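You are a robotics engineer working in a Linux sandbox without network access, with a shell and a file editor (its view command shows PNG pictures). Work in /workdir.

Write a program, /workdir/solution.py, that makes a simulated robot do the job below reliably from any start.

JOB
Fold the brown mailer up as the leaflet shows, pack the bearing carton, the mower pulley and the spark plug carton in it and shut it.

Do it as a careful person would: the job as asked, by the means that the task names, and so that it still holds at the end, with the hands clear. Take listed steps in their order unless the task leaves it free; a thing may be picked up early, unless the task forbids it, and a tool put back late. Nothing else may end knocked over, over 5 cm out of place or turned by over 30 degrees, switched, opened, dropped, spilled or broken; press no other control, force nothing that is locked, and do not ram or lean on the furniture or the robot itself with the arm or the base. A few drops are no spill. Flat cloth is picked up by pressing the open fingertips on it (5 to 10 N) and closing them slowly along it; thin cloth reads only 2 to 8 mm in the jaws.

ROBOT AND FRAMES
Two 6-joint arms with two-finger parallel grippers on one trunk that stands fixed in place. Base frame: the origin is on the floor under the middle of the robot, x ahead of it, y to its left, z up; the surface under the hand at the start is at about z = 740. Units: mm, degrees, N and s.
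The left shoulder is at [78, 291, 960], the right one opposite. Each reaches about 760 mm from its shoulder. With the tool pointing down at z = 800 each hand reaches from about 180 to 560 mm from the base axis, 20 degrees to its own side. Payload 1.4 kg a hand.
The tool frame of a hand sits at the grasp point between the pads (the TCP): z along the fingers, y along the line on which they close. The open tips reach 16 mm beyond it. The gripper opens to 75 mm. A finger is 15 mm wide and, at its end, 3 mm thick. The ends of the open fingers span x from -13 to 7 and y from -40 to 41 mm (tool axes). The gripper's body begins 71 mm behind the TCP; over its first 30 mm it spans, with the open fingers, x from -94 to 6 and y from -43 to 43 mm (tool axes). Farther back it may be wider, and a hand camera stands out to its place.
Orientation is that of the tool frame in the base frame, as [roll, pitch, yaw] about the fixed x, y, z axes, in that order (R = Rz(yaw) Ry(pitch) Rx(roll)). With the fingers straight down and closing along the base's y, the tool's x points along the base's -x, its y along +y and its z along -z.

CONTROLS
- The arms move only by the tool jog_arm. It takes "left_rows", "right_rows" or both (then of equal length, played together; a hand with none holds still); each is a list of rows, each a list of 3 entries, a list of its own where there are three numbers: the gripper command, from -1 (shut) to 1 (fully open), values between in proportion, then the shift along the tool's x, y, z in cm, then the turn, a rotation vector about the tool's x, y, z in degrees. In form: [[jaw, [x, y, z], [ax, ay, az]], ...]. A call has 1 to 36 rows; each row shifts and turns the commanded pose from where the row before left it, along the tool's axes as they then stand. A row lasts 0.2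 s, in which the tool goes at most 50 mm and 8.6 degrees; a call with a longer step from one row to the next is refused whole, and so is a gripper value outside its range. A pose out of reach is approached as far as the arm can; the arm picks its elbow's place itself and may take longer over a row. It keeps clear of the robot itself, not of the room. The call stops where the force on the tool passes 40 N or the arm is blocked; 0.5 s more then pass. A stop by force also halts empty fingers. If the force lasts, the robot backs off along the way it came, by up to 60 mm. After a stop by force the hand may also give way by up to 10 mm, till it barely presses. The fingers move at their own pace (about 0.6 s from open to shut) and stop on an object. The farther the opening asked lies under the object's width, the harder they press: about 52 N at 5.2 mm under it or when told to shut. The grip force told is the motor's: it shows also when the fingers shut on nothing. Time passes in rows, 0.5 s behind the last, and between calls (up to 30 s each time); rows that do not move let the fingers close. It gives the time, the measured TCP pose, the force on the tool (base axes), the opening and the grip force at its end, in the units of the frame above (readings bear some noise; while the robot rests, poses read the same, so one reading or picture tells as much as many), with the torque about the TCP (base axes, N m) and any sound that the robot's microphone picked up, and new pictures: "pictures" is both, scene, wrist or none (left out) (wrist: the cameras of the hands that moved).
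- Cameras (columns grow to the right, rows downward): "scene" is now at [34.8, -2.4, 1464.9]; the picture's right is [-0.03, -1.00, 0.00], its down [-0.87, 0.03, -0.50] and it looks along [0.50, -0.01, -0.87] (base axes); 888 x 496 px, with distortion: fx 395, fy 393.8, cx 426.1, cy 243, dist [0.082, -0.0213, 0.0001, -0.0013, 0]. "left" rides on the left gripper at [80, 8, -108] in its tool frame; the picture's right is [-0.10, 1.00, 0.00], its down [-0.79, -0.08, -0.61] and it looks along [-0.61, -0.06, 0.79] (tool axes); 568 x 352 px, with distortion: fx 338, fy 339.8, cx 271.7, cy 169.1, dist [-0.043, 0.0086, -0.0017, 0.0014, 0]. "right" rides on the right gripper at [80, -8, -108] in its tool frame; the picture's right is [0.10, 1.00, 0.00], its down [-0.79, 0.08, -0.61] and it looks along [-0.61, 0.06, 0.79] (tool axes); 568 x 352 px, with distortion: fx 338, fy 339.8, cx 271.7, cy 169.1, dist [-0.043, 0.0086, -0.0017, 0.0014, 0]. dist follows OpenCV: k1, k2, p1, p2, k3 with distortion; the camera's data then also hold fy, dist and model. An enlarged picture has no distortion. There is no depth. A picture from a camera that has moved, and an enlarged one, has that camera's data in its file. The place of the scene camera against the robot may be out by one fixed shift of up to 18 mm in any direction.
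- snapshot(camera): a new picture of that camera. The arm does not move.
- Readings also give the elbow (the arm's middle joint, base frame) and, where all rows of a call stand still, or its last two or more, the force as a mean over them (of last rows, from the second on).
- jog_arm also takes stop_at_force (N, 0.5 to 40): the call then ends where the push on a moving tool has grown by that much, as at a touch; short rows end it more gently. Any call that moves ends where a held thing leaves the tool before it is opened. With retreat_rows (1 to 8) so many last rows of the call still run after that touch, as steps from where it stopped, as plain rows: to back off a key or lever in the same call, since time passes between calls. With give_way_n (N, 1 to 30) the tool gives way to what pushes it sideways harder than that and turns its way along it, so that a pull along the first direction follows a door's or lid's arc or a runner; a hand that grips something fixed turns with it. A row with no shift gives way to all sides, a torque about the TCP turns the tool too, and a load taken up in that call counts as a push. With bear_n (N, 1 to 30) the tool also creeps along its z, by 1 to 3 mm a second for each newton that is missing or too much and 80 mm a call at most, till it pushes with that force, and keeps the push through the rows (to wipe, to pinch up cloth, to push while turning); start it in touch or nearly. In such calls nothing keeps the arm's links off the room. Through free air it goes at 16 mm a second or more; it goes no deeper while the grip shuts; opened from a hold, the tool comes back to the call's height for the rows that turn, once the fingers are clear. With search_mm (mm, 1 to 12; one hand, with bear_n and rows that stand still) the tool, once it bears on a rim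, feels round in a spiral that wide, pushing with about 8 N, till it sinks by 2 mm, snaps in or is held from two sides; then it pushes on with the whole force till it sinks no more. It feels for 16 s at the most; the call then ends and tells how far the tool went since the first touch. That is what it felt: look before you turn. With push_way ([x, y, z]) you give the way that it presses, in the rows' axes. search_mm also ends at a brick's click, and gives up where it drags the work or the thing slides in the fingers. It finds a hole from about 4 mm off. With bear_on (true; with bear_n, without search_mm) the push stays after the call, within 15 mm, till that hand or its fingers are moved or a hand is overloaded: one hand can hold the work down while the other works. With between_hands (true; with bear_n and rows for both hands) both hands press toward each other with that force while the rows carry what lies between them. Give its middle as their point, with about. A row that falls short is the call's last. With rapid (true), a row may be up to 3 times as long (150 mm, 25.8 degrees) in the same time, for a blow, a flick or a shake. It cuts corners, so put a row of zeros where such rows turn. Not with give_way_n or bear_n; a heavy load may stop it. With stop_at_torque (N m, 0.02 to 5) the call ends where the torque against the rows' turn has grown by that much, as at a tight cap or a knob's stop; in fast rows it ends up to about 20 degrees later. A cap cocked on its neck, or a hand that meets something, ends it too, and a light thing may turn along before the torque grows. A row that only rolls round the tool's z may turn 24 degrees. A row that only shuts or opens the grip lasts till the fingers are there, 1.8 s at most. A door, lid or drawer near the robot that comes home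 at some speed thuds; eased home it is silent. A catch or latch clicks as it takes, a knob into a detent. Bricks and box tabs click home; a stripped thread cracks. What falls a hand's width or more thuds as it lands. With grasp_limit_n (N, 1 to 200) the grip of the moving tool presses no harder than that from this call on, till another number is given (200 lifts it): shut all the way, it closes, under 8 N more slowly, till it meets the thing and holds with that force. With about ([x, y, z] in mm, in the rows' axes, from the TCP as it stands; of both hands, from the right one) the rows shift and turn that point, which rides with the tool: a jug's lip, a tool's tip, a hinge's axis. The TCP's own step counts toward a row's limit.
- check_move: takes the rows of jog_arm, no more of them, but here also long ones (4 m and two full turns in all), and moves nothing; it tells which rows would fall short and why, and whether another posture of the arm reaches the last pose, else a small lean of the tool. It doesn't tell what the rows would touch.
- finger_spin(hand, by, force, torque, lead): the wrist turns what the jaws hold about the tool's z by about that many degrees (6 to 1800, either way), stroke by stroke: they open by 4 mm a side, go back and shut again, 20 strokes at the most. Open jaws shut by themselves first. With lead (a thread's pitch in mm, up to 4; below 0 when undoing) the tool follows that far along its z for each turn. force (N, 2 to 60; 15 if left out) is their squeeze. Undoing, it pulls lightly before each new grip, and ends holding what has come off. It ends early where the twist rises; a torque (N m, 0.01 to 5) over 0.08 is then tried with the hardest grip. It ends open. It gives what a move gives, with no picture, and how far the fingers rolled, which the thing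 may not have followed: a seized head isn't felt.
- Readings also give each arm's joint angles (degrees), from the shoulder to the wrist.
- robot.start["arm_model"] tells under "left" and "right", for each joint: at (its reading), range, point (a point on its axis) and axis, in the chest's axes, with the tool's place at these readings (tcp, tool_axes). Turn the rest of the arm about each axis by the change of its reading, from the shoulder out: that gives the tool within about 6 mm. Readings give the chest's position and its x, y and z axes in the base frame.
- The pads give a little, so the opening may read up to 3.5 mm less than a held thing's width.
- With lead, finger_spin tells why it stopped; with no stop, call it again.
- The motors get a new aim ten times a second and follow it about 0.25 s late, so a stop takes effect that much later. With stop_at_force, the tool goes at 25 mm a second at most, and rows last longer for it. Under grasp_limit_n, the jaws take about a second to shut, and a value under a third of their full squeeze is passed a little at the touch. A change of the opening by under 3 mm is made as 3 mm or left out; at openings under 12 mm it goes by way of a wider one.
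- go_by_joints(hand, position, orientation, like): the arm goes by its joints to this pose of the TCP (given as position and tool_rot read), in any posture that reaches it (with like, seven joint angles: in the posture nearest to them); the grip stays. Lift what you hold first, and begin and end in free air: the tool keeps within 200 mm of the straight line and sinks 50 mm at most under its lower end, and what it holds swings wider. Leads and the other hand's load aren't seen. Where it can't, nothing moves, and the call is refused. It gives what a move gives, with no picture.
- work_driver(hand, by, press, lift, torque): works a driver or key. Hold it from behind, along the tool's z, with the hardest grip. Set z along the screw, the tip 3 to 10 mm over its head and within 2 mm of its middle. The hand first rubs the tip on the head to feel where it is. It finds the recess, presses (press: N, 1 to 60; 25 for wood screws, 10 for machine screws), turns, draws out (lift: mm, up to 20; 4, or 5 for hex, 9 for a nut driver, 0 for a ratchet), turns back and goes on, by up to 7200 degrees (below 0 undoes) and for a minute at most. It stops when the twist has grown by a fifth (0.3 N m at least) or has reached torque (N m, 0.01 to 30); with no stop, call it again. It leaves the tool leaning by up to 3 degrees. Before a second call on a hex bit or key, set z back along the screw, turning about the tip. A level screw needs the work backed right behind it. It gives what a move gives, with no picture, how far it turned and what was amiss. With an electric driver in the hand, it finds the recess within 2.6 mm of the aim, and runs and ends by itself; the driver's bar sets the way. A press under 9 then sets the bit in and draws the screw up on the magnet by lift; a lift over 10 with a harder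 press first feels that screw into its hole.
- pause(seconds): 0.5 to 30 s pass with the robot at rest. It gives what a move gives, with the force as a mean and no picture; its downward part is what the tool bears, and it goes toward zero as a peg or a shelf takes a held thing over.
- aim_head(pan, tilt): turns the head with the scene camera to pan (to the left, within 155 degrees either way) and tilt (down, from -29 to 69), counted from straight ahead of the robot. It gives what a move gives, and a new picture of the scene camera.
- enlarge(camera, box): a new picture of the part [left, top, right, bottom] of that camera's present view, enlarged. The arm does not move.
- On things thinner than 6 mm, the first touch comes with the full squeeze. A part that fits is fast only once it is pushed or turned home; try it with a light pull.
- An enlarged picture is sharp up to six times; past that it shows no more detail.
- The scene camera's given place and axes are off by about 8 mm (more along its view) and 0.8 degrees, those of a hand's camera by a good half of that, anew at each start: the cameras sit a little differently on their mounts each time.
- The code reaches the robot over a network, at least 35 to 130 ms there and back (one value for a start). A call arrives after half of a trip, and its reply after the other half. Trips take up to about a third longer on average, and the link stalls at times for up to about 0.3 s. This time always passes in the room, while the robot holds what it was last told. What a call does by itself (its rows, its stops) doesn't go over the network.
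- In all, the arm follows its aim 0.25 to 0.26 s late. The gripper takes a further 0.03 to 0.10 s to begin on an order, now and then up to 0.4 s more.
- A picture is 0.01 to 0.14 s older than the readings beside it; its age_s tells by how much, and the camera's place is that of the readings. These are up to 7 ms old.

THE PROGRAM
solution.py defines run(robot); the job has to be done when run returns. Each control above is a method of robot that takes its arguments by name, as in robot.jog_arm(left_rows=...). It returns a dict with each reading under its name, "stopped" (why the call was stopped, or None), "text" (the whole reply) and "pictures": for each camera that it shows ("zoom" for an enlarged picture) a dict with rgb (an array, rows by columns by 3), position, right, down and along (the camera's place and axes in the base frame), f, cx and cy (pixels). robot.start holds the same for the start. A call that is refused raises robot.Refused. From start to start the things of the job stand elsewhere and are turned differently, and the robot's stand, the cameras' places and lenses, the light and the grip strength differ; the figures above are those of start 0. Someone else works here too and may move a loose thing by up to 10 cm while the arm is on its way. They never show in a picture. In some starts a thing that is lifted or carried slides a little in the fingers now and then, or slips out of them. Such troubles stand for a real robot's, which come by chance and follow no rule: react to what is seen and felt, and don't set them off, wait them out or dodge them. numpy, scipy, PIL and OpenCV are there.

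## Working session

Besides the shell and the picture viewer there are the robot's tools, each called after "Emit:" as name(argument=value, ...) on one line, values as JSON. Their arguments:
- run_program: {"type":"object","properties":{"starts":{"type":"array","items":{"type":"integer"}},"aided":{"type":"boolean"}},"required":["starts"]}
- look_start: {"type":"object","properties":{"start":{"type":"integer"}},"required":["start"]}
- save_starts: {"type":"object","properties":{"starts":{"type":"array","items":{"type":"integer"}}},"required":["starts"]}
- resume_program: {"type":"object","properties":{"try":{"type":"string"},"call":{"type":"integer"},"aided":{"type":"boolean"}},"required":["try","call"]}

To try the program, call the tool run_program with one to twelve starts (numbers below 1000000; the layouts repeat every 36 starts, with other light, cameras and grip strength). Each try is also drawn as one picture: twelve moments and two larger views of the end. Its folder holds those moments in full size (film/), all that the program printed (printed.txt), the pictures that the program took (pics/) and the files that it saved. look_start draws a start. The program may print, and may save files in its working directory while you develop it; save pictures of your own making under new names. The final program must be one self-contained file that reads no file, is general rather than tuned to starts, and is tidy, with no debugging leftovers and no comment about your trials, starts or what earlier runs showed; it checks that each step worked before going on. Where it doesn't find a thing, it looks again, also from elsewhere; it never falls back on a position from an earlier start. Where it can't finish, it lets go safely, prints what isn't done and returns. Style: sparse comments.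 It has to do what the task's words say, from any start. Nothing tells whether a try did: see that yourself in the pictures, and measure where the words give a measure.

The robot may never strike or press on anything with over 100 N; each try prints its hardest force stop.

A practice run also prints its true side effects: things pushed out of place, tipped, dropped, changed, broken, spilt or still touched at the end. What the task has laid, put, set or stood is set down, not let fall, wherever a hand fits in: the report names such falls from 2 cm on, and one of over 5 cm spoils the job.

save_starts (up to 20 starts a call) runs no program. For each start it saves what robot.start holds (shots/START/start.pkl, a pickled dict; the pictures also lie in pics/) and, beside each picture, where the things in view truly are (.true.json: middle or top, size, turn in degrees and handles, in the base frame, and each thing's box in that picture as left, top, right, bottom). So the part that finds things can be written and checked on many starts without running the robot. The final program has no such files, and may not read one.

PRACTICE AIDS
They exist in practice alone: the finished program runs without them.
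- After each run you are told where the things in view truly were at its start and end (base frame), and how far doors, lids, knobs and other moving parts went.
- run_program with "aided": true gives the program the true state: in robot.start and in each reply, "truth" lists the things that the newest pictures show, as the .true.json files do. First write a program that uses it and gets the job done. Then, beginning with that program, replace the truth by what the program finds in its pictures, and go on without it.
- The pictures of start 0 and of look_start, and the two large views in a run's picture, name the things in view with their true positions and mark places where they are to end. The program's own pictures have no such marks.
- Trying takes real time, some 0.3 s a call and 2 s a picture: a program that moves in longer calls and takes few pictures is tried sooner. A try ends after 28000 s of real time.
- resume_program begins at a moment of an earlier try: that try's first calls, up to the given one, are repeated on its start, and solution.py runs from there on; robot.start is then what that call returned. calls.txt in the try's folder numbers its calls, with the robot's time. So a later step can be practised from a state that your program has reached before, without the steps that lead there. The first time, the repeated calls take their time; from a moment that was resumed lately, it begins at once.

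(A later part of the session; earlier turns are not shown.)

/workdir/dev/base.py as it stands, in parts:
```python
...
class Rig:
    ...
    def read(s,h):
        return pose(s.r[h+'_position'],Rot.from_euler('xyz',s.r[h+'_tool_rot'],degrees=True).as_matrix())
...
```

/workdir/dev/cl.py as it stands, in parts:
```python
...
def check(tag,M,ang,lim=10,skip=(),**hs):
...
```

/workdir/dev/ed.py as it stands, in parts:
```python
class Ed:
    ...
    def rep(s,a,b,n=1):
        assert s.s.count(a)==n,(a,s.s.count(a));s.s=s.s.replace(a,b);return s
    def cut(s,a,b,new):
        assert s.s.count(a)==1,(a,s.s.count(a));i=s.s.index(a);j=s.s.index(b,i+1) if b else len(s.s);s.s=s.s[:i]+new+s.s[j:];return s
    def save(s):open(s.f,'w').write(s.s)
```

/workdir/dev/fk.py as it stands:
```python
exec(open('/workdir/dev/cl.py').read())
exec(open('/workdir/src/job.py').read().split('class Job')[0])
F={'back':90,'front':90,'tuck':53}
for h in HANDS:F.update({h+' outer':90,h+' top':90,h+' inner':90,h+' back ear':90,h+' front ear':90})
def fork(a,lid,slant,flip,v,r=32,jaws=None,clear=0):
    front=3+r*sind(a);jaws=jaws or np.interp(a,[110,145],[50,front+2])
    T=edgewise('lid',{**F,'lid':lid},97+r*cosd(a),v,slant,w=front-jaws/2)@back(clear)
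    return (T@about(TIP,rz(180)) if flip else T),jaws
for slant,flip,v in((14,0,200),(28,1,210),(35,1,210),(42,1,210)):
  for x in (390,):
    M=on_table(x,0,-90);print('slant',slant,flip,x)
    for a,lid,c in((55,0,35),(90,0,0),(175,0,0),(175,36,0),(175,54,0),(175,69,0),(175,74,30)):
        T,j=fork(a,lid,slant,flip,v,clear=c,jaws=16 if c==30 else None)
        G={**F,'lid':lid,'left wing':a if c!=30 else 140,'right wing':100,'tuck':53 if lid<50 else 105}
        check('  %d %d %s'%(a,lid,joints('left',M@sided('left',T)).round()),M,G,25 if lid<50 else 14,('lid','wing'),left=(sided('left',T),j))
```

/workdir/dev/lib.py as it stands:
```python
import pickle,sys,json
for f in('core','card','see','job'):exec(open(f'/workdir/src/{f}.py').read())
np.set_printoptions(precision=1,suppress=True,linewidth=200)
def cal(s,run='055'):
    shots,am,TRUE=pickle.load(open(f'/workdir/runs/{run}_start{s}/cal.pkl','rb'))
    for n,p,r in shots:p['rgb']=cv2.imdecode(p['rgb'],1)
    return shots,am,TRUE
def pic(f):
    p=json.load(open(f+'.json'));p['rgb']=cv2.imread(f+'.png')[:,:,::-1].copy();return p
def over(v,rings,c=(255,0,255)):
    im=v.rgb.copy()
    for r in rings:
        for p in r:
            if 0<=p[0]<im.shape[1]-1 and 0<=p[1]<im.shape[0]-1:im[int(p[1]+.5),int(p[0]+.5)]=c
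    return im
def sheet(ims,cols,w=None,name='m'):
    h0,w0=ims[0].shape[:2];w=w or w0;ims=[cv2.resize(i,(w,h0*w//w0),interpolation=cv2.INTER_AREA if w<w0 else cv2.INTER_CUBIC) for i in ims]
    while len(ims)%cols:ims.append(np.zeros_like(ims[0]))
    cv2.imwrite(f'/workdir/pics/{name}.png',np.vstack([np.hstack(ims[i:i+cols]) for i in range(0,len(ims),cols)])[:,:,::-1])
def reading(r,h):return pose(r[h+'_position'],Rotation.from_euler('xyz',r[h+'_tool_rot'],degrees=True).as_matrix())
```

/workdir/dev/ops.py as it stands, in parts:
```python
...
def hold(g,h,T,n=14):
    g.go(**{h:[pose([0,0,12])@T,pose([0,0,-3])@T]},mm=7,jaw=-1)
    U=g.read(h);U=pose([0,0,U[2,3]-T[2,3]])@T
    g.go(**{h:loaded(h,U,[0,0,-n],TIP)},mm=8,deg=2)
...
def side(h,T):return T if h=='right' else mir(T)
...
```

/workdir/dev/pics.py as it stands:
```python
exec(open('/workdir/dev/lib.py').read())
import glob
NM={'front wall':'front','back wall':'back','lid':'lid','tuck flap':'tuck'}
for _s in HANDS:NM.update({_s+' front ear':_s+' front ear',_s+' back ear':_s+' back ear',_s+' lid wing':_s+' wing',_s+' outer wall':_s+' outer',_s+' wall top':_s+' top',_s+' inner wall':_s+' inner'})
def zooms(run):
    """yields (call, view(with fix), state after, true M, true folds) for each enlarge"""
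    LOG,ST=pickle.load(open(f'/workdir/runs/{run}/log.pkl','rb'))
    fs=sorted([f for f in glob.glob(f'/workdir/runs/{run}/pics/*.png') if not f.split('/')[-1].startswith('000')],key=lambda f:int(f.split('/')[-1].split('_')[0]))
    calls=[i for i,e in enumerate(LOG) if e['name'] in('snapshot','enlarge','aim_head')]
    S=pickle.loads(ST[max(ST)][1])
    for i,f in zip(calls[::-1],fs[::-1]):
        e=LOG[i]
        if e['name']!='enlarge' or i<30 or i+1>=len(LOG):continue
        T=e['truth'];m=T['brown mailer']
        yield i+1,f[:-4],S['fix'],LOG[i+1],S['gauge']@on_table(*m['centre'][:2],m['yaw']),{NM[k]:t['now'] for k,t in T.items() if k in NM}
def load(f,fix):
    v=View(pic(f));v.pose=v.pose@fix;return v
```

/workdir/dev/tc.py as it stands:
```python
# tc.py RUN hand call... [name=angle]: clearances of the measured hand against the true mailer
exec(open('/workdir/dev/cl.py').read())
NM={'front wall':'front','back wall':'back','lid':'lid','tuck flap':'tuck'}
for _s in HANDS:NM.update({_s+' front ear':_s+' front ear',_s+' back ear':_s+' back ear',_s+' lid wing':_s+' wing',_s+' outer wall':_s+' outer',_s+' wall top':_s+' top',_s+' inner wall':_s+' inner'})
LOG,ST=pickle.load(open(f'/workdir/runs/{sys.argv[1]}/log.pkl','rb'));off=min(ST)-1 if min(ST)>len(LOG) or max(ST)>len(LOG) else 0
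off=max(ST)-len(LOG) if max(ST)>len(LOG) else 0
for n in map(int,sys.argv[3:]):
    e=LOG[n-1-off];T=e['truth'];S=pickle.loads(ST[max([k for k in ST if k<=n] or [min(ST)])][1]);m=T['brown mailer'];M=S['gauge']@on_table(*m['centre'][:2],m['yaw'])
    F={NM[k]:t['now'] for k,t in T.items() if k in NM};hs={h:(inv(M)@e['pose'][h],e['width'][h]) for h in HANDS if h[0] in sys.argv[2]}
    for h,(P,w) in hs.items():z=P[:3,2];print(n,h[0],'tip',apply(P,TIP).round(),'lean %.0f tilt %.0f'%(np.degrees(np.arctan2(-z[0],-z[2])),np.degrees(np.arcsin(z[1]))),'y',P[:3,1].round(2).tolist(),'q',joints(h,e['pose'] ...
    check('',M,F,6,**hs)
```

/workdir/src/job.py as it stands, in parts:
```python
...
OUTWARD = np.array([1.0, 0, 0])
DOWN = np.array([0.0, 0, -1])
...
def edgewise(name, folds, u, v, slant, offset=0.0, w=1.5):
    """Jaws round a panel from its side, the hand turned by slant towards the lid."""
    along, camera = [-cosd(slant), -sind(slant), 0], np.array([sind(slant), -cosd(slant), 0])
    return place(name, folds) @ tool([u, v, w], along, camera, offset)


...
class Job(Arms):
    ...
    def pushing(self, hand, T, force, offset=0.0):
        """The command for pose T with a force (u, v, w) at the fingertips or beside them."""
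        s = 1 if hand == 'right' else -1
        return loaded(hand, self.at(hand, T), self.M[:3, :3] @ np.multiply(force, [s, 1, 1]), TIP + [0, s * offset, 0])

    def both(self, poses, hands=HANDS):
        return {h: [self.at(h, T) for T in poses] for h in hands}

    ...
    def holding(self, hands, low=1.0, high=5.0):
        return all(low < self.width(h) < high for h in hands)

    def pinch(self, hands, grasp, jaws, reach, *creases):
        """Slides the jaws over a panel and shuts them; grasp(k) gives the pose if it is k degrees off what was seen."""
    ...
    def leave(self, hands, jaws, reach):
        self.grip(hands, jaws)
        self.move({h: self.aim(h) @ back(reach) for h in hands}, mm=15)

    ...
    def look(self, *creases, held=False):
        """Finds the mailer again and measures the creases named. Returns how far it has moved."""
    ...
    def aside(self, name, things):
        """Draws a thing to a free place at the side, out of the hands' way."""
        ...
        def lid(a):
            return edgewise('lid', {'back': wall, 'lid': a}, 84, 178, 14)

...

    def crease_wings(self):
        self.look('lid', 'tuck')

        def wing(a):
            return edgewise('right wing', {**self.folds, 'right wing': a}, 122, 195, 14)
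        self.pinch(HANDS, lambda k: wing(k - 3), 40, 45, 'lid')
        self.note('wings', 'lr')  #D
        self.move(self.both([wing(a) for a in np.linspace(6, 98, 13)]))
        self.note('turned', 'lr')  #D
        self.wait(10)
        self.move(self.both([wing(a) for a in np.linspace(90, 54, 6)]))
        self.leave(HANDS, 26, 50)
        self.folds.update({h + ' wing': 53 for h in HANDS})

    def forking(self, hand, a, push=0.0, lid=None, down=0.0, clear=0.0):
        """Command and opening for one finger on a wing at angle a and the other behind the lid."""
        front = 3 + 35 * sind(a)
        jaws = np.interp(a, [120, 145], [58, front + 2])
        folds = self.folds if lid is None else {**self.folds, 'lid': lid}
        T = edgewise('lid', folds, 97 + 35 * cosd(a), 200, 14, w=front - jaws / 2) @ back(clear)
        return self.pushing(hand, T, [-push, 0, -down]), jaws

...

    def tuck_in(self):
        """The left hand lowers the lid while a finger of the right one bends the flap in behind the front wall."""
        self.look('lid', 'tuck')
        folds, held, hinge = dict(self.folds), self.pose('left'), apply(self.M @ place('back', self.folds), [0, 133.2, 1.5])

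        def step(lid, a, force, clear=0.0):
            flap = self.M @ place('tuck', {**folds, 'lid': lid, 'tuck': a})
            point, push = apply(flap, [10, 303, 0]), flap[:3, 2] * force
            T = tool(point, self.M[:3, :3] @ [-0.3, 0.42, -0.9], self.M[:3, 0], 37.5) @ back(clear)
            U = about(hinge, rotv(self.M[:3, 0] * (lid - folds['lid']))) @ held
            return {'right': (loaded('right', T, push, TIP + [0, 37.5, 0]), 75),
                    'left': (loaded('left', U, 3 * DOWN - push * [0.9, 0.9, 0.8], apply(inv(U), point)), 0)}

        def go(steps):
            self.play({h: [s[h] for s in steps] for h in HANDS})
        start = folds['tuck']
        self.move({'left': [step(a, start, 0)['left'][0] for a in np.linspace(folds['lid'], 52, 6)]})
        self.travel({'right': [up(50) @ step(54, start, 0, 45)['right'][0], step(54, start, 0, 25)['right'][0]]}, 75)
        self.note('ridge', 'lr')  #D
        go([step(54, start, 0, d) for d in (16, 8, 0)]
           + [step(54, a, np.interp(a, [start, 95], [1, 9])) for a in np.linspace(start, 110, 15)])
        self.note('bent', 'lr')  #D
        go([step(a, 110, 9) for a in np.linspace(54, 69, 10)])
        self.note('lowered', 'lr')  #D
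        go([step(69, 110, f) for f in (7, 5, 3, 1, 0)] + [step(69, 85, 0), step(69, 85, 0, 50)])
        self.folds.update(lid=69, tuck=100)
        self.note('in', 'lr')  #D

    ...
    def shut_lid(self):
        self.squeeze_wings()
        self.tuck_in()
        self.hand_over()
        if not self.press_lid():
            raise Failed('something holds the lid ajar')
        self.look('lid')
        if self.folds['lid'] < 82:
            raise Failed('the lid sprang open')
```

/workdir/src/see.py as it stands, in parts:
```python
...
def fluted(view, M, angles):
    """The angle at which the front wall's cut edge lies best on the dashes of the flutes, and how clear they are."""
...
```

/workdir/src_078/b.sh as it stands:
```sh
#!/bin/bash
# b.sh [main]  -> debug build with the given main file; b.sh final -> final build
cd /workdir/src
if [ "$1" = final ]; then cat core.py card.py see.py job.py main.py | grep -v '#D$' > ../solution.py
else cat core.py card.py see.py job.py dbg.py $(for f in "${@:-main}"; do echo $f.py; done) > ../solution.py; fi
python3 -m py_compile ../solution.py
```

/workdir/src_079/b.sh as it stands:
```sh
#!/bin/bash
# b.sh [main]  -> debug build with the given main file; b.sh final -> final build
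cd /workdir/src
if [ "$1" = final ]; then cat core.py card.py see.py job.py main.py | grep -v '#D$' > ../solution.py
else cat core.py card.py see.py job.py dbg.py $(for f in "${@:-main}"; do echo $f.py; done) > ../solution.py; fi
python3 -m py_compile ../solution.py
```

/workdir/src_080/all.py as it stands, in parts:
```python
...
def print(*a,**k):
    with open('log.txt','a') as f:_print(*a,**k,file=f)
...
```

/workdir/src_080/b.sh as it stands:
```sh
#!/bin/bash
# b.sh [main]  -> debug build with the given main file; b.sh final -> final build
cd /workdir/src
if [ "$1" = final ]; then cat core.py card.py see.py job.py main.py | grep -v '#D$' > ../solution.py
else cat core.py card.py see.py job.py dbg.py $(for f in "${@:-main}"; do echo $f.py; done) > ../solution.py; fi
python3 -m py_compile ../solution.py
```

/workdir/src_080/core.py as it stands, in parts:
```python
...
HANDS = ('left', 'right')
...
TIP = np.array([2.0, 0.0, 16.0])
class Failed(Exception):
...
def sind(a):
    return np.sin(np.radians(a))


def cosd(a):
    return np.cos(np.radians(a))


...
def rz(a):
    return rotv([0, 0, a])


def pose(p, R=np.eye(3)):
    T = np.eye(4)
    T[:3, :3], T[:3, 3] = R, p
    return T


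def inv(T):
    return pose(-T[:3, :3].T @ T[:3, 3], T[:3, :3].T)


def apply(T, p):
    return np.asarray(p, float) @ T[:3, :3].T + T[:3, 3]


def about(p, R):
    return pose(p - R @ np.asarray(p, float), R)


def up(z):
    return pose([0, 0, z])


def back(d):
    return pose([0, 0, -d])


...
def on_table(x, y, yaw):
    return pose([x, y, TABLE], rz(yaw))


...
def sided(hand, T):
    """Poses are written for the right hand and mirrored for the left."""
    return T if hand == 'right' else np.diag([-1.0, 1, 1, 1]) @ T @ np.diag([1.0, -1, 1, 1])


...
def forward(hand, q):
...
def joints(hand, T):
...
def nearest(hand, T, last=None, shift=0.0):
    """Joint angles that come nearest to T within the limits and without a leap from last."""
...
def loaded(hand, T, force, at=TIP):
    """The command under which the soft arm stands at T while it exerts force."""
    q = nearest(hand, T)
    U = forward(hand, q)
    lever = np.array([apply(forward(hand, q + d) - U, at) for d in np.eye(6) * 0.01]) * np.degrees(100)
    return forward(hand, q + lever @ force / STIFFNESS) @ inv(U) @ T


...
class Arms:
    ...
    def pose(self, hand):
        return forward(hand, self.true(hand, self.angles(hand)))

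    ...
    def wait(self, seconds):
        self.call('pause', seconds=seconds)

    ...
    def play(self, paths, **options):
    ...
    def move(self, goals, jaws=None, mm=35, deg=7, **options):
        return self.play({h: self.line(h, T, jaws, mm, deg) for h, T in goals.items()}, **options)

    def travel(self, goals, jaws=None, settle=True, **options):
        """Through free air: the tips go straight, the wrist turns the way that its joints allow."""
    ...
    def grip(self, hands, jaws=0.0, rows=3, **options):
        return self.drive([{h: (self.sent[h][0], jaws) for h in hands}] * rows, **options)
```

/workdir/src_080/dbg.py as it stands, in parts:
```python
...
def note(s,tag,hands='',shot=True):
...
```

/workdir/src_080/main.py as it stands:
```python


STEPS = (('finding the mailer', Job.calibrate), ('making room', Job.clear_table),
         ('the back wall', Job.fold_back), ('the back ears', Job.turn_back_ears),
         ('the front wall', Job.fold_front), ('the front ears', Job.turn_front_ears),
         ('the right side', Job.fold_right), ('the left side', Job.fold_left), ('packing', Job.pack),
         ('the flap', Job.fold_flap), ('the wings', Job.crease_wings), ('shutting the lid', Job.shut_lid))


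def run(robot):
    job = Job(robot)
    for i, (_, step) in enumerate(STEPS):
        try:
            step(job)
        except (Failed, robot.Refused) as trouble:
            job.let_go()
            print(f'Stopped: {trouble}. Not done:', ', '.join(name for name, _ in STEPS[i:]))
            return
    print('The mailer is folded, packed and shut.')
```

```bash
cd /workdir; sed -n 238,248p runs/080_start77/log.txt | cut -c1-200; cat > dev/fl.py <<'E'
exec(open('/workdir/dev/pics.py').read())
import os
for d in sorted(glob.glob('/workdir/runs/080_start*')+glob.glob('/workdir/runs/079_start*')):
    run=os.path.basename(d);o=[]
    try:Z=list(zooms(run))
    except Exception as e:print(run,e);continue
    for n,f,fix,e,M,F in Z[::-1]:
        if F.get('lid',0)>20:
            v=load(f,fix);a,c=fluted(v,e['M'],np.arange(84,97,.5));o.append('%d l%.0f t%.0f: %.0f %.2f'%(n,F['lid'],F['tuck'],a,c))
    print(run,' | '.join(o))
E
python3 dev/fl.py
```

```text
  saw 384,13,-92 e1,0,0 0.76 lid=-3/0
  saw 384,13,-92 e1,0,0 0.73 lid=-3/0
missed #625 933s (18,2,0,-7/0) L[-85,66,115 e-1,0,2 w0] R[316,-34,188 e2,-2,-2 w75]
  saw 385,-7,-99 e1,0,0 0.75 lid=-4/-2
  saw 385,-7,-99 e1,0,0 0.75 lid=-4/-2
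lid #635 944s (1,-9,1,1/0) L[-88,76,116 e-4,3,4 w2] lid=-9
  saw 376,-8,-98 e2,0,0 0.71 lid=-9/-6 tuck=3/-0
  saw 376,-8,-98 e2,0,0 0.67 tuck=3/-0
flap #644 956s (-2,0,1,0/0) L[-90,84,115 e0,7,19 w2] R[41,84,221 e1,0,4 w2] lid=-6
turned #646 961s (-4,4,1,2/0) L[-94,86,115 e-4,10,19 w2] R[41,61,203 e2,-2,7 w3] tuck=93
== the flap #655 983s (-2,-8,0,0/0) lid=1 tuck=52
079_start39 669 l36 t52: 93 0.03 | 682 l69 t103: 90 0.08 | 692 l91 t89: 89 0.06 | 700 l91 t89: 89 0.06
079_start40 661 l36 t53: 94 0.03 | 674 l72 t100: 89 0.10 | 683 l91 t89: 89 0.09 | 690 l91 t89: 88 0.08
079_start42 660 l36 t48: 92 0.06 | 673 l69 t103: 90 0.17 | 683 l91 t89: 90 0.15 | 691 l91 t89: 90 0.16
079_start43 635 l33 t53: 89 0.04 | 648 l71 t100: 89 0.12 | 658 l91 t89: 89 0.07 | 666 l91 t89: 89 0.07
079_start45 715 l36 t52: 96 0.02 | 728 l70 t102: 90 0.06 | 738 l91 t89: 89 0.05 | 746 l91 t89: 89 0.06
079_start46 636 l34 t53: 92 0.05 | 648 l70 t101: 89 0.11 | 658 l91 t89: 90 0.09 | 666 l91 t89: 90 0.10
079_start49 678 l35 t53: 92 0.04 | 691 l69 t102: 89 0.14 | 701 l91 t89: 88 0.13 | 709 l91 t89: 89 0.14
079_start50 663 l35 t51: 94 0.04 | 676 l69 t103: 90 0.11 | 686 l91 t89: 90 0.08 | 694 l91 t89: 90 0.08
079_start51 
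079_start52 643 l32 t52: 94 0.06 | 655 l68 t103: 90 0.14 | 665 l91 t89: 91 0.13 | 673 l91 t89: 90 0.11
079_start53 642 l35 t52: 94 0.03 | 655 l70 t102: 90 0.07 | 665 l91 t89: 90 0.07 | 672 l91 t89: 89 0.07
079_start55 
080_start51 700 l32 t51: 96 0.04 | 713 l66 t103: 90 0.09 | 723 l91 t89: 90 0.07 | 731 l91 t89: 89 0.06
080_start55 654 l36 t52: 92 0.05 | 666 l69 t102: 90 0.09 | 676 l91 t89: 90 0.08 | 684 l91 t89: 90 0.08
080_start72 659 l35 t52: 93 0.05 | 672 l69 t103: 90 0.11 | 682 l91 t89: 90 0.10 | 689 l91 t89: 90 0.09
080_start73 697 l37 t54: 92 0.04 | 709 l69 t103: 90 0.11 | 719 l91 t89: 88 0.09 | 726 l91 t89: 88 0.09
080_start74 640 l34 t52: 94 0.05 | 653 l69 t103: 90 0.12 | 663 l91 t89: 90 0.14 | 671 l91 t89: 90 0.13
080_start75 653 l35 t51: 92 0.03 | 666 l71 t102: 90 0.09 | 676 l91 t89: 89 0.08 | 684 l91 t89: 89 0.07
080_start77 685 l23 t42: 84 0.13 | 686 l23 t42: 84 0.15 | 687 l23 t42: 96 0.03 | 700 l22 t45: 89 0.01 | 710 l22 t45: 95 0.06
080_start80 664 l36 t52: 92 0.04 | 677 l71 t101: 89 0.12 | 687 l91 t89: 89 0.11 | 695 l91 t89: 89 0.10
080_start83 643 l36 t52: 94 0.05 | 656 l69 t103: 90 0.13 | 666 l91 t89: 90 0.14 | 673 l91 t89: 90 0.12
080_start84 693 l32 t52: 96 0.04 | 705 l69 t103: 90 0.14 | 715 l91 t89: 89 0.09 | 723 l91 t89: 89 0.09
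080_start85 674 l36 t53: 96 0.03 | 687 l70 t101: 89 0.11 | 697 l91 t89: 88 0.09 | 705 l91 t89: 88 0.09
080_start90 664 l32 t28: 94 0.05 | 677 l62 t-85: 96 0.04 | 685 l83 t-126: 94 0.06 | 693 l47 t-51: 84 0.00 | 694 l47 t-51: 84 0.00 | 695 l47 t-51: 84 0.00 | 696 l47 t-51: 84 0.00 | 697 l47 t-51: 84 0.00
```

```bash
cd /workdir; cat > /tmp/e.py <<'E'
exec(open('/workdir/dev/ed.py').read())
e=Ed('job.py')
e.rep("""        self.note('wings', 'lr')  #D
        self.move(self.both([wing(a) for a in np.linspace(6, 98, 13)]))
""","""        self.note('wings', 'lr')  #D
        self.M = on_table(400, 0, -90)
        self.move(self.both([wing(6)]), mm=8, deg=2)
        self.move(self.both([wing(a) for a in np.linspace(13, 98, 12)]))
""")
e.cut("    def forking(","    def tuck_in(",'''    def forking(self, hand, a, push=0.0, down=0.0, clear=0.0):
        """Command and opening for one finger on a wing at angle a and the other behind the lid."""
        front = 3 + 32 * sind(a)
        jaws = np.interp(a, [105, 135], [50, front + 5])
        T = edgewise('lid', self.folds, 97 + 32 * cosd(a), 210, 28, w=front - jaws / 2) @ about(TIP, rz(180))
        return self.pushing(hand, T @ back(clear), [-push, 0, -down]), jaws

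    def squeeze_wings(self):
        """Folds both wings flat against the lid, so that they stay square to it. The hands keep their hold.

        They bear down meanwhile, or the mailer would slip to one side.
        """
        loose = HANDS
        for _ in range(4):
            self.look('lid', *[h + ' wing' for h in loose], held=len(loose) < 2)
            start = min(70, *(self.folds[h + ' wing'] for h in loose))
            self.travel({h: [self.forking(h, start, clear=d)[0] for d in (60, 40)] for h in loose}, 50)
            self.note('beside', 'lr')  #D
            self.move({h: self.forking(h, start, 2)[0] for h in loose}, mm=8)
            steps = [(a, np.interp(a, [start, 95, 135, 170], [2, 8, 8, 0]), np.interp(a, [75, 100], [0, 3]))
                     for a in np.linspace(start, 175, 26)]
            P={h:self.pose(h) for h in HANDS}  #D
            for part in (steps[:9],steps[9:13],steps[13:17],steps[17:]) if globals().get('PARTS') else ():  #D
                self.play({h: [self.forking(h, *step) for step in part] for h in loose});self.note('a%.0f'%part[-1][0],'lr')  #D
            if not globals().get('PARTS'):  #D
              self.play({h: [self.forking(h, *step) if h in loose else (self.bracing(h, *step[1:]), 0) for step in steps]
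                       for h in HANDS})
            self.grip(loose)
            self.note('squeezed', 'lr')  #D
            loose = [h for h in HANDS if not self.holding([h], 4.5, 11)]
            if not loose:
                return
            self.move({h: self.pose(h) for h in HANDS})
            self.leave(loose, 66, 85)
        raise Failed('the wings could not be folded in')

    def bracing(self, hand, push, down):
        return loaded(hand, self.pose(hand), self.M[:3, 0] * (push if hand == 'left' else -push) + down * DOWN)

    def lean_lid(self):
        """Both hands lower the lid till the wings are in the mailer; then the right one lets go."""
        self.M, paths = on_table(405, 0, -90), {h: [] for h in HANDS}
        for self.folds['lid'] in np.linspace(self.folds['lid'], 36, 8):
            for h in HANDS:
                paths[h].append(self.forking(h, 175, 0, 2.5)[0])
        self.move(paths, mm=12)
        self.folds.update({'left wing': 175, 'right wing': 102})
        self.wait(6)
        self.play({'right': [self.forking('right', a) for a in np.linspace(170, 90, 10)]})
        self.move({'right': [self.forking('right', 90, clear=45)[0], up(60) @ self.forking('right', 90, clear=60)[0]]}, mm=15)
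        self.note('free', 'l')  #D

''')
e.rep("""        self.travel({'right': [up(50) @ step(54, start, 0, 45)['right'][0], step(54, start, 0, 25)['right'][0]]}, 75)
        self.note('ridge', 'lr')  #D
        go([step(54, start, 0, d) for d in (16, 8, 0)]
           + [step(54, a, np.interp(a, [start, 95], [1, 9])) for a in np.linspace(start, 110, 15)])
""","""        self.travel({'right': [up(50) @ step(54, start - 25, 0, 35)['right'][0], step(54, start - 25, 0, 15)['right'][0]]}, 75)
        self.note('ridge', 'lr')  #D
        go([step(54, start - k, 0, d) for k, d in ((25, 8), (21, 3), (14, 0), (7, 0))]
           + [step(54, a, np.interp(a, [start, 95], [1, 9])) for a in np.linspace(start, 110, 15)])
""")
e.rep("""        self.squeeze_wings()
        self.tuck_in()""","""        self.squeeze_wings()
        self.lean_lid()
        self.tuck_in()""")
e.save()
E
python3 /tmp/e.py; sed -i "s/for self.folds\['lid'\] in np.linspace(self.folds\['lid'\], 36, 8):/for a in np.linspace(self.folds['lid'], 36, 8):\n            self.folds['lid'] = a/" src/job.py
python3 dev/st.py 080_start77:655 080_start90:635; echo 'PARTS=1' > src/p.py; src/b.sh r p main all; ls runs | tail -3
```

```text
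080_start84
080_start85
080_start90
```

Emit:
resume_program(try="080_start77", call=655, aided=true)

```text
start 77: the program ran to its end; ended at 1109 s after 96 calls; force stops 1, the hardest at 40 N; side effects: spares box lid is still touched; spares box right dust is still touched; picture: runs/081_start77/film.png
truly, at the start (base frame, mm): brown mailer middle [304.0, -58.0, 741.0], turned -114.0 degrees; bearing carton middle [290.0, 401.0, 748.0], turned 100.0 degrees; brown mailer inside top [308.0, -60.0, 743.0], turned -114.0 degrees; mower pulley middle [356.0, -369.0, 748.0], turned -23.0 degrees; spark plug carton middle [357.0, 273.0, 749.0], turned -131.0 degrees; brown mailer left inner wall middle [392.0, 138.0, 741.0], turned to 0.0 degrees (shut 90.0, open 0.0); brown mailer left wall top middle [377.0, 105.0, 741.0], turned to 0.0 degrees (shut 90.0, open 0.0); brown mailer left outer wall middle [362.0, 71.0, 741.0], turned to 0.0 degrees (shut 90.0, open 0.0); brown mailer left front ear middle [269.0, 105.0, 741.0], turned to -0.0 degrees (shut 90.0, open 0.0); brown mailer front wall middle [213.0, -18.0, 741.0], turned to 0.0 degrees (shut 90.0, open 0.0); brown mailer right outer wall middle [246.0, -188.0, 741.0], turned to 0.0 degrees (shut 90.0, open 0.0); brown mailer left back ear middle [449.0, 25.0, 741.0], turned to 0.0 degrees (shut 90.0, open 0.0); brown mailer right wall top middle [231.0, -222.0, 741.0], turned to 0.0 degrees (shut 90.0, open 0.0); brown mailer back wall middle [396.0, -99.0, 741.0], turned to -0.0 degrees (shut 90.0, open 0.0); brown mailer right back ear middle [339.0, -222.0, 741.0], turned to 0.0 degrees (shut 90.0, open 0.0); brown mailer right inner wall middle [217.0, -255.0, 741.0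], turned to 0.0 degrees (shut 90.0, open 0.0)
truly, at the end (base frame, mm): brown mailer middle [383.0, -40.0, 742.0], turned -84.0 degrees; bearing carton middle [367.0, 2.0, 751.0], turned -81.0 degrees; brown mailer inside top [387.0, -39.0, 743.0], turned -84.0 degrees; mower pulley middle [388.0, -82.0, 752.0], turned 51.0 degrees; spark plug carton middle [382.0, -41.0, 752.0], turned -171.0 degrees; brown mailer right lid wing middle [468.0, -103.0, 875.0], turned to 172.0 degrees (shut 90.0, open 0.0); brown mailer lid middle [464.0, -31.0, 873.0], turned to -9.5 degrees (shut 90.0, open 0.0); brown mailer left lid wing middle [446.0, 90.0, 874.0], turned to 12.7 degrees (shut 90.0, open 0.0); brown mailer tuck flap middle [457.0, -31.0, 959.0], turned to 52.3 degrees (shut 90.0, open 0.0); brown mailer back wall middle [450.0, -33.0, 776.0], turned to 88.1 degrees (shut 90.0, open 0.0); brown mailer right wall top middle [394.0, -144.0, 810.0], turned to 87.5 degrees (shut 90.0, open 0.0); brown mailer right back ear middle [431.0, -140.0, 776.0], turned to 89.6 degrees (shut 90.0, open 0.0); brown mailer right inner wall middle [393.0, -140.0, 777.0], turned to 91.8 degrees (shut 90.0, open 0.0); brown mailer right outer wall middle [394.0, -148.0, 776.0], turned to 89.6 degrees (shut 90.0, open 0.0); brown mailer left wall top middle [372.0, 65.0, 809.0], turned to 82.0 degrees (shut 90.0, open 0.0); brown mailer right front ear middle [357.0, -148.0, 775.0], turned to 89.6 degrees (shut 90.0, open 0.0)
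truly, parts that move: brown mailer left inner wall turns from 90 (shut) to 0 (open) degrees: 0 at the start, 0 to 110 on the way, 97.4 at the end; brown mailer left wall top turns from 90 (shut) to 0 (open) degrees: 0 at the start, -0.1 to 99.7 on the way, 82 at the end; brown mailer left outer wall turns from 90 (shut) to 0 (open) degrees: 0 at the start, -2.1 to 90.4 on the way, 89.6 at the end; brown mailer left front ear turns from 90 (shut) to 0 (open) degrees: -0 at the start, -32.6 to 149.3 on the way, 89.6 at the end; brown mailer front wall turns from 90 (shut) to 0 (open) degrees: 0 at the start, -2.9 to 150.7 on the way, 89.4 at the end; brown mailer right outer wall turns from 90 (shut) to 0 (open) degrees: 0 at the start, -2.9 to 90.4 on the way, 89.6 at the end; brown mailer left back ear turns from 90 (shut) to 0 (open) degrees: 0 at the start, -33.7 to 144.2 on the way, 89.6 at the end; brown mailer right wall top turns from 90 (shut) to 0 (open) degrees: 0 at the start, -0.1 to 98.5 on the way, 87.5 at the end
FAILED in shutting the lid the wings could not be folded in
```

```bash
cd /workdir; cut -c1-200 runs/081_start77/log.txt
```

```text
  saw 368,-6,-97 e1,0,0 0.80 lid=-1/1 tuck=55/52
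  saw 368,-6,-98 e1,0,0 0.80 lid=-1/1
wings #665 995s (3,-8,1,5/0) L[-124,66,132 e-2,2,2 w2] R[121,65,129 e-1,1,-1 w2] back=91 front=89 lbe=90 lfe=90 li=98 lo=90 lt=82 lw=-8 rbe=90 ri=92 ro=90 rt=88 tuck=52
turned #668 1002s (-5,-7,5,8/2) L[-102,31,118 e-8,-7,-11 w2] R[84,40,134 e-9,2,4 w2] lw=90 rw=104
== the wings #673 1019s (-1,-9,0,7/0) lw=48 rfe=90 rw=61
  saw 391,0,-83 e1,-1,0 0.87 lid=-3/-1 lw=49/48 rw=61/61
beside #678 1028s (-5,7,0,-4/0) L[-152,67,162 e1,0,-2 w50] R[154,66,162 e1,0,-2 w50] lw=27
a89 #681 1033s (-2,4,0,-3/0) L[-93,57,144 e-7,7,1 w50] R[85,50,138 e4,0,-3 w50] lw=37 lid=3 rw=108
a110 #683 1034s (8,1,0,-3/0) L[-83,55,138 e-8,5,1 w47] R[74,48,134 e4,0,0 w47] rw=133
a130 #685 1036s (22,-3,0,-1/0) L[-71,54,140 e-6,5,3 w36] R[62,46,131 e2,-1,-3 w35] rw=150
a175 #687 1039s (30,-8,0,2/0) L[-69,66,135 e0,1,8 w11] R[64,61,131 e-4,-3,4 w11] lw=9 lid=-3 rw=172
squeezed #689 1045s (29,-9,0,2/0) L[-69,68,134 e0,3,7 w3] R[63,60,131 e-5,-4,4 w10] lw=-1
  saw 383,-30,-82 e0,-1,0 0.85 lid=-6/-4 lw=15/13
beside #697 1053s (0,1,1,0/0) L[-162,89,160 e1,0,-2 w50] R[35,69,132 e-1,-2,1 w10] lw=13
a66 #700 1057s (0,1,1,0/0) L[-101,61,153 e-1,-1,1 w50] R[35,69,132 e-1,-2,1 w10]
a92 #702 1059s (2,1,1,-1/0) L[-94,61,143 e-8,5,0 w50] R[36,69,131 e1,-2,1 w10]
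a117 #704 1060s (5,2,1,0/0) L[-78,63,140 e-5,7,3 w44] R[39,69,131 e3,-2,0 w10]
a175 #706 1064s (5,-3,1,0/0) L[-73,77,139 e-3,6,13 w11] R[39,67,131 e3,-4,0 w10] lw=5
squeezed #708 1065s (4,-4,0,-1/0) L[-73,81,139 e-4,10,13 w3] R[38,66,131 e2,-4,0 w10] lw=-2
  saw 380,-35,-83 e0,-1,0 0.82 lid=-9/-5 lw=12/13
beside #716 1072s (0,1,1,0/0) L[-162,96,160 e2,1,-1 w50] R[33,71,132 e1,1,1 w10] lw=13
a64 #719 1076s (0,1,1,0/0) L[-102,65,152 e-1,-1,1 w50] R[33,71,132 e1,1,1 w10]
a90 #721 1078s (1,1,1,0/0) L[-88,63,151 e-2,3,8 w50] R[33,71,131 e1,0,0 w10]
a116 #723 1080s (1,1,1,0/0) L[-76,64,145 e-4,4,9 w44] R[34,71,131 e2,0,0 w10]
a175 #725 1083s (4,-2,1,1/0) L[-73,80,144 e-3,5,18 w11] R[36,70,131 e4,-1,0 w10] lw=5
squeezed #727 1084s (2,-3,1,-1/0) L[-73,84,143 e-4,10,17 w3] R[36,70,131 e4,-1,0 w10] back=88 lw=0
  saw 376,-39,-84 e-1,1,0 0.82 lid=-11/-8 lw=12/13
beside #735 1092s (1,0,2,0/1) L[-163,101,158 e0,1,-1 w50] R[33,74,132 e1,0,1 w10] lw=13 lid=-7
a64 #738 1096s (1,0,1,0/1) L[-103,70,152 e-2,0,1 w50] R[33,74,132 e1,0,1 w10]
a90 #740 1098s (2,0,1,0/0) L[-88,67,149 e-3,3,6 w50] R[33,74,131 e1,-1,1 w10]
a116 #742 1100s (2,0,1,1/0) L[-78,67,143 e-6,3,7 w45] R[33,73,131 e2,-1,0 w10]
a175 #744 1103s (6,-2,1,1/0) L[-75,84,141 e-5,5,16 w11] R[37,73,131 e5,-2,0 w10] lw=3
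squeezed #746 1104s (4,-4,2,0/1) L[-74,87,140 e-5,8,15 w3] R[37,73,131 e6,-2,0 w10] lw=-0
FAILED the wings could not be folded in
end #750 1108s (4,-4,1,-1/0) lw=13
final {'lw': 13, 'lt': 82, 'lbe': 90, 'lo': 90, 'li': 97, 'lfe': 90, 'lid': -10, 'tuck': 52, 'rw': 172, 'back': 88, 'front': 89, 'rt': 88, 'rbe': 90, 'ro': 90, 'ri': 92, 'rfe': 90}
  items spark 1,-1,12 bearing -43,-12,11 mower 42,1,12
```

```bash
cd /workdir; head -1 runs/080_start77/log.txt; python3 dev/tc.py 080_start77 lr 663 665 670; python3 dev/tc.py 080_start90 lr 643 645 650; grep -h "^turned.*lw" runs/080_start*/log.txt runs/079_start*/log.txt | cut -c1-120; sed -n '/^66[4-8] /p' runs/081_start77/calls.txt | cut -c1-200
```

```text
cal 0.57 [ 0.8 -0.7 -0.8  0.3 -1.6  0. ] [-1.4 -1.2  1.6  0.8 -2.4 -2. ] [-3.3  0.9 -2.2]
663 l tip [-120.   84.  136.] lean -76 tilt -8 y [0.13, 0.99, -0.03] q [   4.   50.   76.   80.   15. -115.] 663 r tip [124.  63. 129.] lean 75 tilt 2 y [-0.03, -1.0, 0.0] q [  0.  25. 120.  17.  16. -72.]  L m-1(q6) f-/lw 0 | R m7(q5) f+/rw 1, f-/rw -1 | arms 243
665 l tip [-92.  52. 121.] lean -3 tilt 71 y [-1.0, 0.04, 0.05] q [ 48.  16. 147. -46. 135.  17.] 665 r tip [ 95.  33. 133.] lean -47 tilt 69 y [-0.96, 0.27, 0.02] q [ 54.  17. 143. -35. 155.  33.]  L m25(q3) f+/lw -1, f-/lw 4 | R m16(q5) f+/rw -1, f-/rw 6 | arms 52
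670 l tip [-138.   36.  150.] lean -69 tilt 43 y [-0.72, 0.7, -0.03] q [ 13.   2. 162. -56.  60.  -7.] 670 r tip [137.  -5. 142.] lean 56 tilt 57 y [-0.88, -0.48, -0.02] q [ 28. -10. 173. -56.  90.  -1.]  L m10(q3) f-/lw -0 | R m-1(q3)  | arms 253
643 l tip [-121.   73.  130.] lean -77 tilt -5 y [0.09, 1.0, -0.02] q [   0.   50.   80.   75.   14. -114.] 643 r tip [124.  64. 128.] lean 74 tilt -1 y [0.02, -1.0, 0.02] q [  3.  34. 105.  30.  16. -78.]  L m0(q6) f+/lw 3, f-/lw -1 | R m7(q5) f+/rw 4, f-/rw -1 | arms 244
645 l tip [-94.  41. 128.] lean 20 tilt 74 y [-1.0, -0.1, 0.0] q [ 45.  18. 147. -52. 138.  17.] 645 r tip [ 95.  34. 132.] lean -33 tilt 72 y [-0.98, 0.18, 0.0] q [ 51.  21. 139. -40. 148.  25.]  L m25(q3) f+/lw -1, f-/lw -1 | R m23(q5) f+/rw -1, f-/rw 2 | arms 51
650 l tip [-139.    9.  144.] lean -69 tilt 50 y [-0.79, 0.61, -0.02] q [ 11.   6. 165. -65.  63.  -6.] 650 r tip [141.  -1. 143.] lean 63 tilt 53 y [-0.83, -0.56, -0.01] q [ 24.   1. 167. -62.  82.  -3.]  L m7(q3)  | R m5(q3)  | arms 254
turned #682 994s (2,6,0,0/0) L[-95,45,133 e-1,1,3 w2] R[96,45,130 e3,1,0 w2] lw=98 rw=99
turned #635 977s (1,2,0,0/0) L[-94,39,135 e-1,0,5 w2] R[96,39,129 e2,0,-1 w2] lw=97 rw=98
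turned #640 922s (0,4,1,1/0) L[-96,38,130 e-2,-2,0 w2] R[93,40,132 e0,0,2 w2] lw=97 rw=99
turned #680 1064s (1,4,0,0/0) L[-95,39,127 e-2,1,-2 w2] R[94,40,132 e1,2,3 w2] lw=97 rw=98
turned #621 903s (-1,5,1,0/0) L[-97,41,131 e-4,-1,1 w2] R[91,42,129 e-2,0,-1 w2] lw=97 rw=98
turned #634 938s (0,0,1,1/0) L[-96,38,130 e-3,-3,0 w2] R[94,41,128 e0,0,-1 w2] lw=96 rw=99
turned #665 999s (-3,-8,4,9/2) L[-101,30,121 e-8,-9,-9 w2] R[86,40,133 e-8,1,4 w2] lw=90 rw=105
turned #645 947s (0,3,1,2/0) L[-96,38,126 e-3,-1,-3 w2] R[93,41,128 e-1,2,-1 w2] lw=96 rw=99
turned #624 914s (-2,1,0,0/0) L[-97,39,129 e-3,-1,-1 w2] R[91,39,129 e-3,-1,-1 w2] lw=98 rw=98
turned #674 1006s (-3,6,1,-2/0) L[-97,47,136 e-3,1,5 w2] R[92,45,131 e-1,-1,0 w2] lw=99 rw=95
turned #655 934s (-3,3,1,-1/0) L[-97,39,128 e-3,1,-1 w2] R[92,38,129 e-2,0,0 w2] lw=99 rw=97
turned #645 984s (-4,7,1,3/0) L[-100,43,128 e-6,-1,-2 w2] R[89,45,132 e-4,2,1 w2] lw=97 rw=99
turned #650 993s (0,2,0,2/0) L[-98,36,132 e-5,-2,3 w2] R[93,40,129 e-1,2,-1 w2] lw=96 rw=100
turned #642 930s (0,1,0,0/0) L[-93,39,130 e1,0,0 w2] R[96,38,129 e3,0,-1 w2] lw=98 rw=98
turned #641 982s (2,7,2,0/1) L[-96,40,134 e-3,1,5 w2] R[92,43,127 e-2,3,-2 w2] lw=97 rw=100
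turned #616 885s (-4,6,1,0/0) L[-98,42,132 e-4,-1,2 w2] R[91,44,130 e-3,1,0 w2] lw=97 rw=98
turned #696 1019s (-4,4,2,-1/1) L[-98,41,132 e-4,0,1 w2] R[92,39,130 e-1,-2,0 w2] lw=100 rw=96
turned #617 929s (2,2,1,-1/0) L[-92,41,127 e1,0,-3 w2] R[98,39,130 e5,-1,0 w2] lw=98 rw=97
turned #659 983s (-5,4,1,0/0) L[-98,39,128 e-4,0,-2 w2] R[90,40,129 e-3,1,0 w2] lw=98 rw=97
turned #644 946s (-2,3,1,0/0) L[-98,40,128 e-4,0,-2 w2] R[93,41,128 e-1,1,-2 w2] lw=97 rw=98
turned #624 949s (3,6,1,-1/0) L[-93,46,130 e1,1,-1 w2] R[98,44,133 e4,-1,2 w2] lw=98 rw=98
turned #623 927s (-3,1,0,-1/0) L[-96,37,129 e-3,-2,0 w2] R[91,38,127 e-2,-1,-3 w2] lw=97 rw=96
664 994.6 s jog_arm
665 994.7 s snapshot
666 997.0 s jog_arm
667 1002.4 s jog_arm
668 1002.5 s snapshot
```

```bash
cd /workdir; cat > dev/fk2.py <<'E'
exec(open('/workdir/dev/fk.py').read().split('for slant,flip')[0])
M=on_table(400,0,-90);G={**F,'lid':0,'left wing':54,'right wing':54}
def path(stops):
    A=stops[0];qa=joints('left',A)
    for B in stops[1:]:
        qb=nearest('left',B)
        for t in np.linspace(0,1,7)[1:]:
            R=forward('left',qa+t*(qb-qa))[:3,:3];tip=apply(A+t*(B-A),TIP);yield pose(tip-R@TIP,R)
        A,qa=B,qb
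W=edgewise('right wing',G,122,195,14)@back(50)
for name,stops in (('now',[W,fork(54,0,28,1,210,clear=60)[0]]),('far',[W,fork(54,0,28,1,210,clear=110)[0],fork(54,0,28,1,210,clear=40)[0]]),('out',[W,pose([55,0,0])@W,fork(54,0,28,1,210,clear=110)[0],fork(54,0,28,1,210,clear=40)[0]])):
    print(name)
    for T in path([M@sided('left',S) for S in stops]):check('  %s %s'%(apply(inv(M)@T,TIP).round(),joints('left',T).round()),M,G,40,left=(inv(M)@T,50))
E
python3 dev/fk2.py
```

```text
now
  [-145.   17.  147.] [ 10.   1. 149. -29.  62.   7.] L m23(q3) f+/lw 33, f-/lw 13
  [-150.   26.  152.] [  5.   7. 131.  -3.  54.  19.] L m41(q3) f+/lw 36, f-/lw -1
  [-154.   36.  158.] [  1.  18. 115.  19.  48.  31.] L m39(q5) f+/lw 37, f-/lw 11
  [-159.   45.  163.] [ -2.  29. 102.  37.  42.  44.] L m33(q5) f+/lw 37, f-/lw 31
  [-164.   55.  168.] [-5. 38. 92. 51. 36. 58.] L m27(q5) f+/lw 36
  [-169.   64.  173.] [-7. 44. 88. 61. 29. 75.] L m20(q5) f+/lw 38
far
  [-152.   17.  151.] [  9.  -1. 147. -25.  62.   5.] L m25(q3) f-/lw 12
  [-164.   26.  160.] [  3.   6. 128.   5.  56.  15.] L m44(q3) f-/lw 10
  [-177.   36.  169.] [ -2.  18. 110.  29.  50.  26.] L m41(q5) f-/lw 33
  [-189.   45.  178.] [-6. 30. 95. 49. 44. 37.] L m35(q5) 
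  [-201.   55.  188.] [-10.  40.  84.  66.  38.  49.] L m19(q4) 
  [-213.   64.  197.] [-13.  46.  79.  78.  31.  63.] L m7(q4) 
  [-203.   64.  191.] [-12.  45.  82.  74.  30.  66.] L m11(q4) 
  [-192.   64.  186.] [-10.  45.  84.  70.  30.  69.] L m15(q4) 
  [-182.   64.  180.] [-9. 44. 86. 66. 30. 72.] L m19(q4) 
  [-172.   64.  175.] [-8. 44. 88. 62. 29. 74.] L m20(q5) 
  [-161.   64.  169.] [-6. 43. 90. 58. 29. 77.] L m20(q5) f+/lw 31
  [-151.   64.  164.] [-5. 43. 92. 54. 28. 80.] L m19(q5) f+/lw 23
out
  [-149.    7.  142.] [ 14.   6. 164. -66.  69.  -6.] L m8(q3) f+/lw 37, f-/lw 26
  [-159.    7.  142.] [ 12.   6. 165. -65.  66.  -6.] L m7(q3) f-/lw 26
  [-168.    7.  142.] [  9.   5. 165. -65.  64.  -7.] L m7(q3) f-/lw 30
  [-177.    7.  142.] [  7.   5. 165. -64.  62.  -8.] L m7(q3) f-/lw 35
  [-186.    7.  142.] [  4.   5. 165. -64.  60.  -9.] L m7(q3) 
  [-195.    7.  142.] [  2.   5. 166. -63.  57.  -9.] L m6(q3) 
  [-198.   17.  151.] [ -2.  -1. 149. -24.  51.   2.] L m23(q3) 
  [-201.   26.  160.] [ -5.   7. 130.   3.  47.  13.] L m38(q5) 
  [-204.   36.  169.] [ -8.  18. 113.  26.  43.  24.] L m34(q5) 
  [-207.   45.  178.] [-10.  29.  98.  46.  39.  36.] L m30(q5) 
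  [-210.   55.  188.] [-12.  39.  86.  63.  35.  49.] L m22(q4) 
  [-213.   64.  197.] [-13.  46.  79.  78.  31.  63.] L m7(q4) 
  [-203.   64.  191.] [-12.  45.  82.  74.  30.  66.] L m11(q4) 
  [-192.   64.  186.] [-10.  45.  84.  70.  30.  69.] L m15(q4) 
  [-182.   64.  180.] [-9. 44. 86. 66. 30. 72.] L m19(q4) 
  [-172.   64.  175.] [-8. 44. 88. 62. 29. 74.] L m20(q5) 
  [-161.   64.  169.] [-6. 43. 90. 58. 29. 77.] L m20(q5) f+/lw 31
  [-151.   64.  164.] [-5. 43. 92. 54. 28. 80.] L m19(q5) f+/lw 23
```

```bash
cd /workdir; cat > /tmp/e.py <<'E'
exec(open('/workdir/dev/ed.py').read())
e=Ed('job.py')
e.cut("    def crease_wings(","    def lean_lid(",'''    def crease_wings(self, hands, start):
        def wing(a):
            return edgewise('right wing', {**self.folds, 'right wing': a}, 122, 195, 14)
        self.pinch(hands, lambda k: wing(start + k - 3), 40, 45, 'lid')
        self.note('wings', 'lr')  #D
        if len(hands) == 2:
            self.M = on_table(400, 0, -90)
        self.move(self.both([wing(start + 6)], hands), mm=8, deg=2)
        self.move(self.both([wing(a) for a in np.linspace(start + 13, 98, 12)], hands))
        self.note('turned', 'lr')  #D
        self.wait(10)
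        self.move(self.both([wing(a) for a in np.linspace(90, 54, 6)], hands))
        self.leave(hands, 26, 50)
        self.move(self.both([pose(45 * OUTWARD) @ wing(54) @ back(50)], hands))
        self.folds.update({h + ' wing': 53 for h in hands})

    def forking(self, hand, a, push=0.0, down=0.0, clear=0.0):
        """Command and opening for one finger on a wing at angle a and the other behind the lid."""
        front = 3 + 32 * sind(a)
        jaws = np.interp(a, [103, 135], [54, front + 5])
        T = edgewise('lid', self.folds, 97 + 32 * cosd(a), 210, 28, w=front - jaws / 2) @ about(TIP, rz(180))
        return self.pushing(hand, T @ back(clear), [-push, 0, -down]), jaws

    def squeeze_wings(self, hands, start):
        """Pushes wings in and squeezes them to the lid, bearing down so that the mailer does not slip aside."""
        def bracing(hand, push, down):
            return loaded(hand, self.pose(hand), self.M[:3, 0] * (push if hand == 'left' else -push) + down * DOWN), 0
        self.travel({h: [self.forking(h, start, clear=d)[0] for d in (80, 40)] for h in hands}, 54)
        self.note('beside', 'lr')  #D
        self.move({h: self.forking(h, start, 2)[0] for h in hands}, mm=8)
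        steps = [(a, np.interp(a, [start, 95, 135, 170], [2, 8, 8, 0]), np.interp(a, [75, 100], [0, 3]))
                 for a in np.linspace(start, 175, 26)]
        for part in (steps[:9],steps[9:13],steps[13:17],steps[17:]) if globals().get('PARTS') else ():  #D
            self.play({h: [self.forking(h, *step) for step in part] for h in hands});self.note('a%.0f'%part[-1][0],'lr');steps=steps[-1:]  #D
        self.play({h: [self.forking(h, *step) if h in hands else bracing(h, *step[1:]) for step in steps] for h in HANDS})
        self.grip(hands)
        self.note('squeezed', 'lr')  #D

    def fold_wings(self):
        """Folds both wings flat against the lid, so that they will stay square to it. The hands keep their hold."""
        loose = HANDS
        for _ in range(7):
            self.look('lid', *[h + ' wing' for h in loose], held=len(loose) < 2)
            start = min(70, *(self.folds.get(h + ' wing', 0) for h in loose))
            if start < 35:
                self.crease_wings(loose, start)
                continue
            self.squeeze_wings(loose, start)
            loose = [h for h in HANDS if not self.holding([h], 4.5, 12)]
            if not loose:
                return
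            self.move({h: self.pose(h) for h in HANDS})
            self.leave(loose, 66, 85)
        raise Failed('the wings could not be folded in')

''')
e.rep("""        self.squeeze_wings()
        self.lean_lid()""","""        self.lean_lid()""")
e.save()
Ed('main.py').rep("Job.crease_wings","Job.fold_wings").save()
E
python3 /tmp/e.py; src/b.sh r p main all
```

```text
(no output)
```

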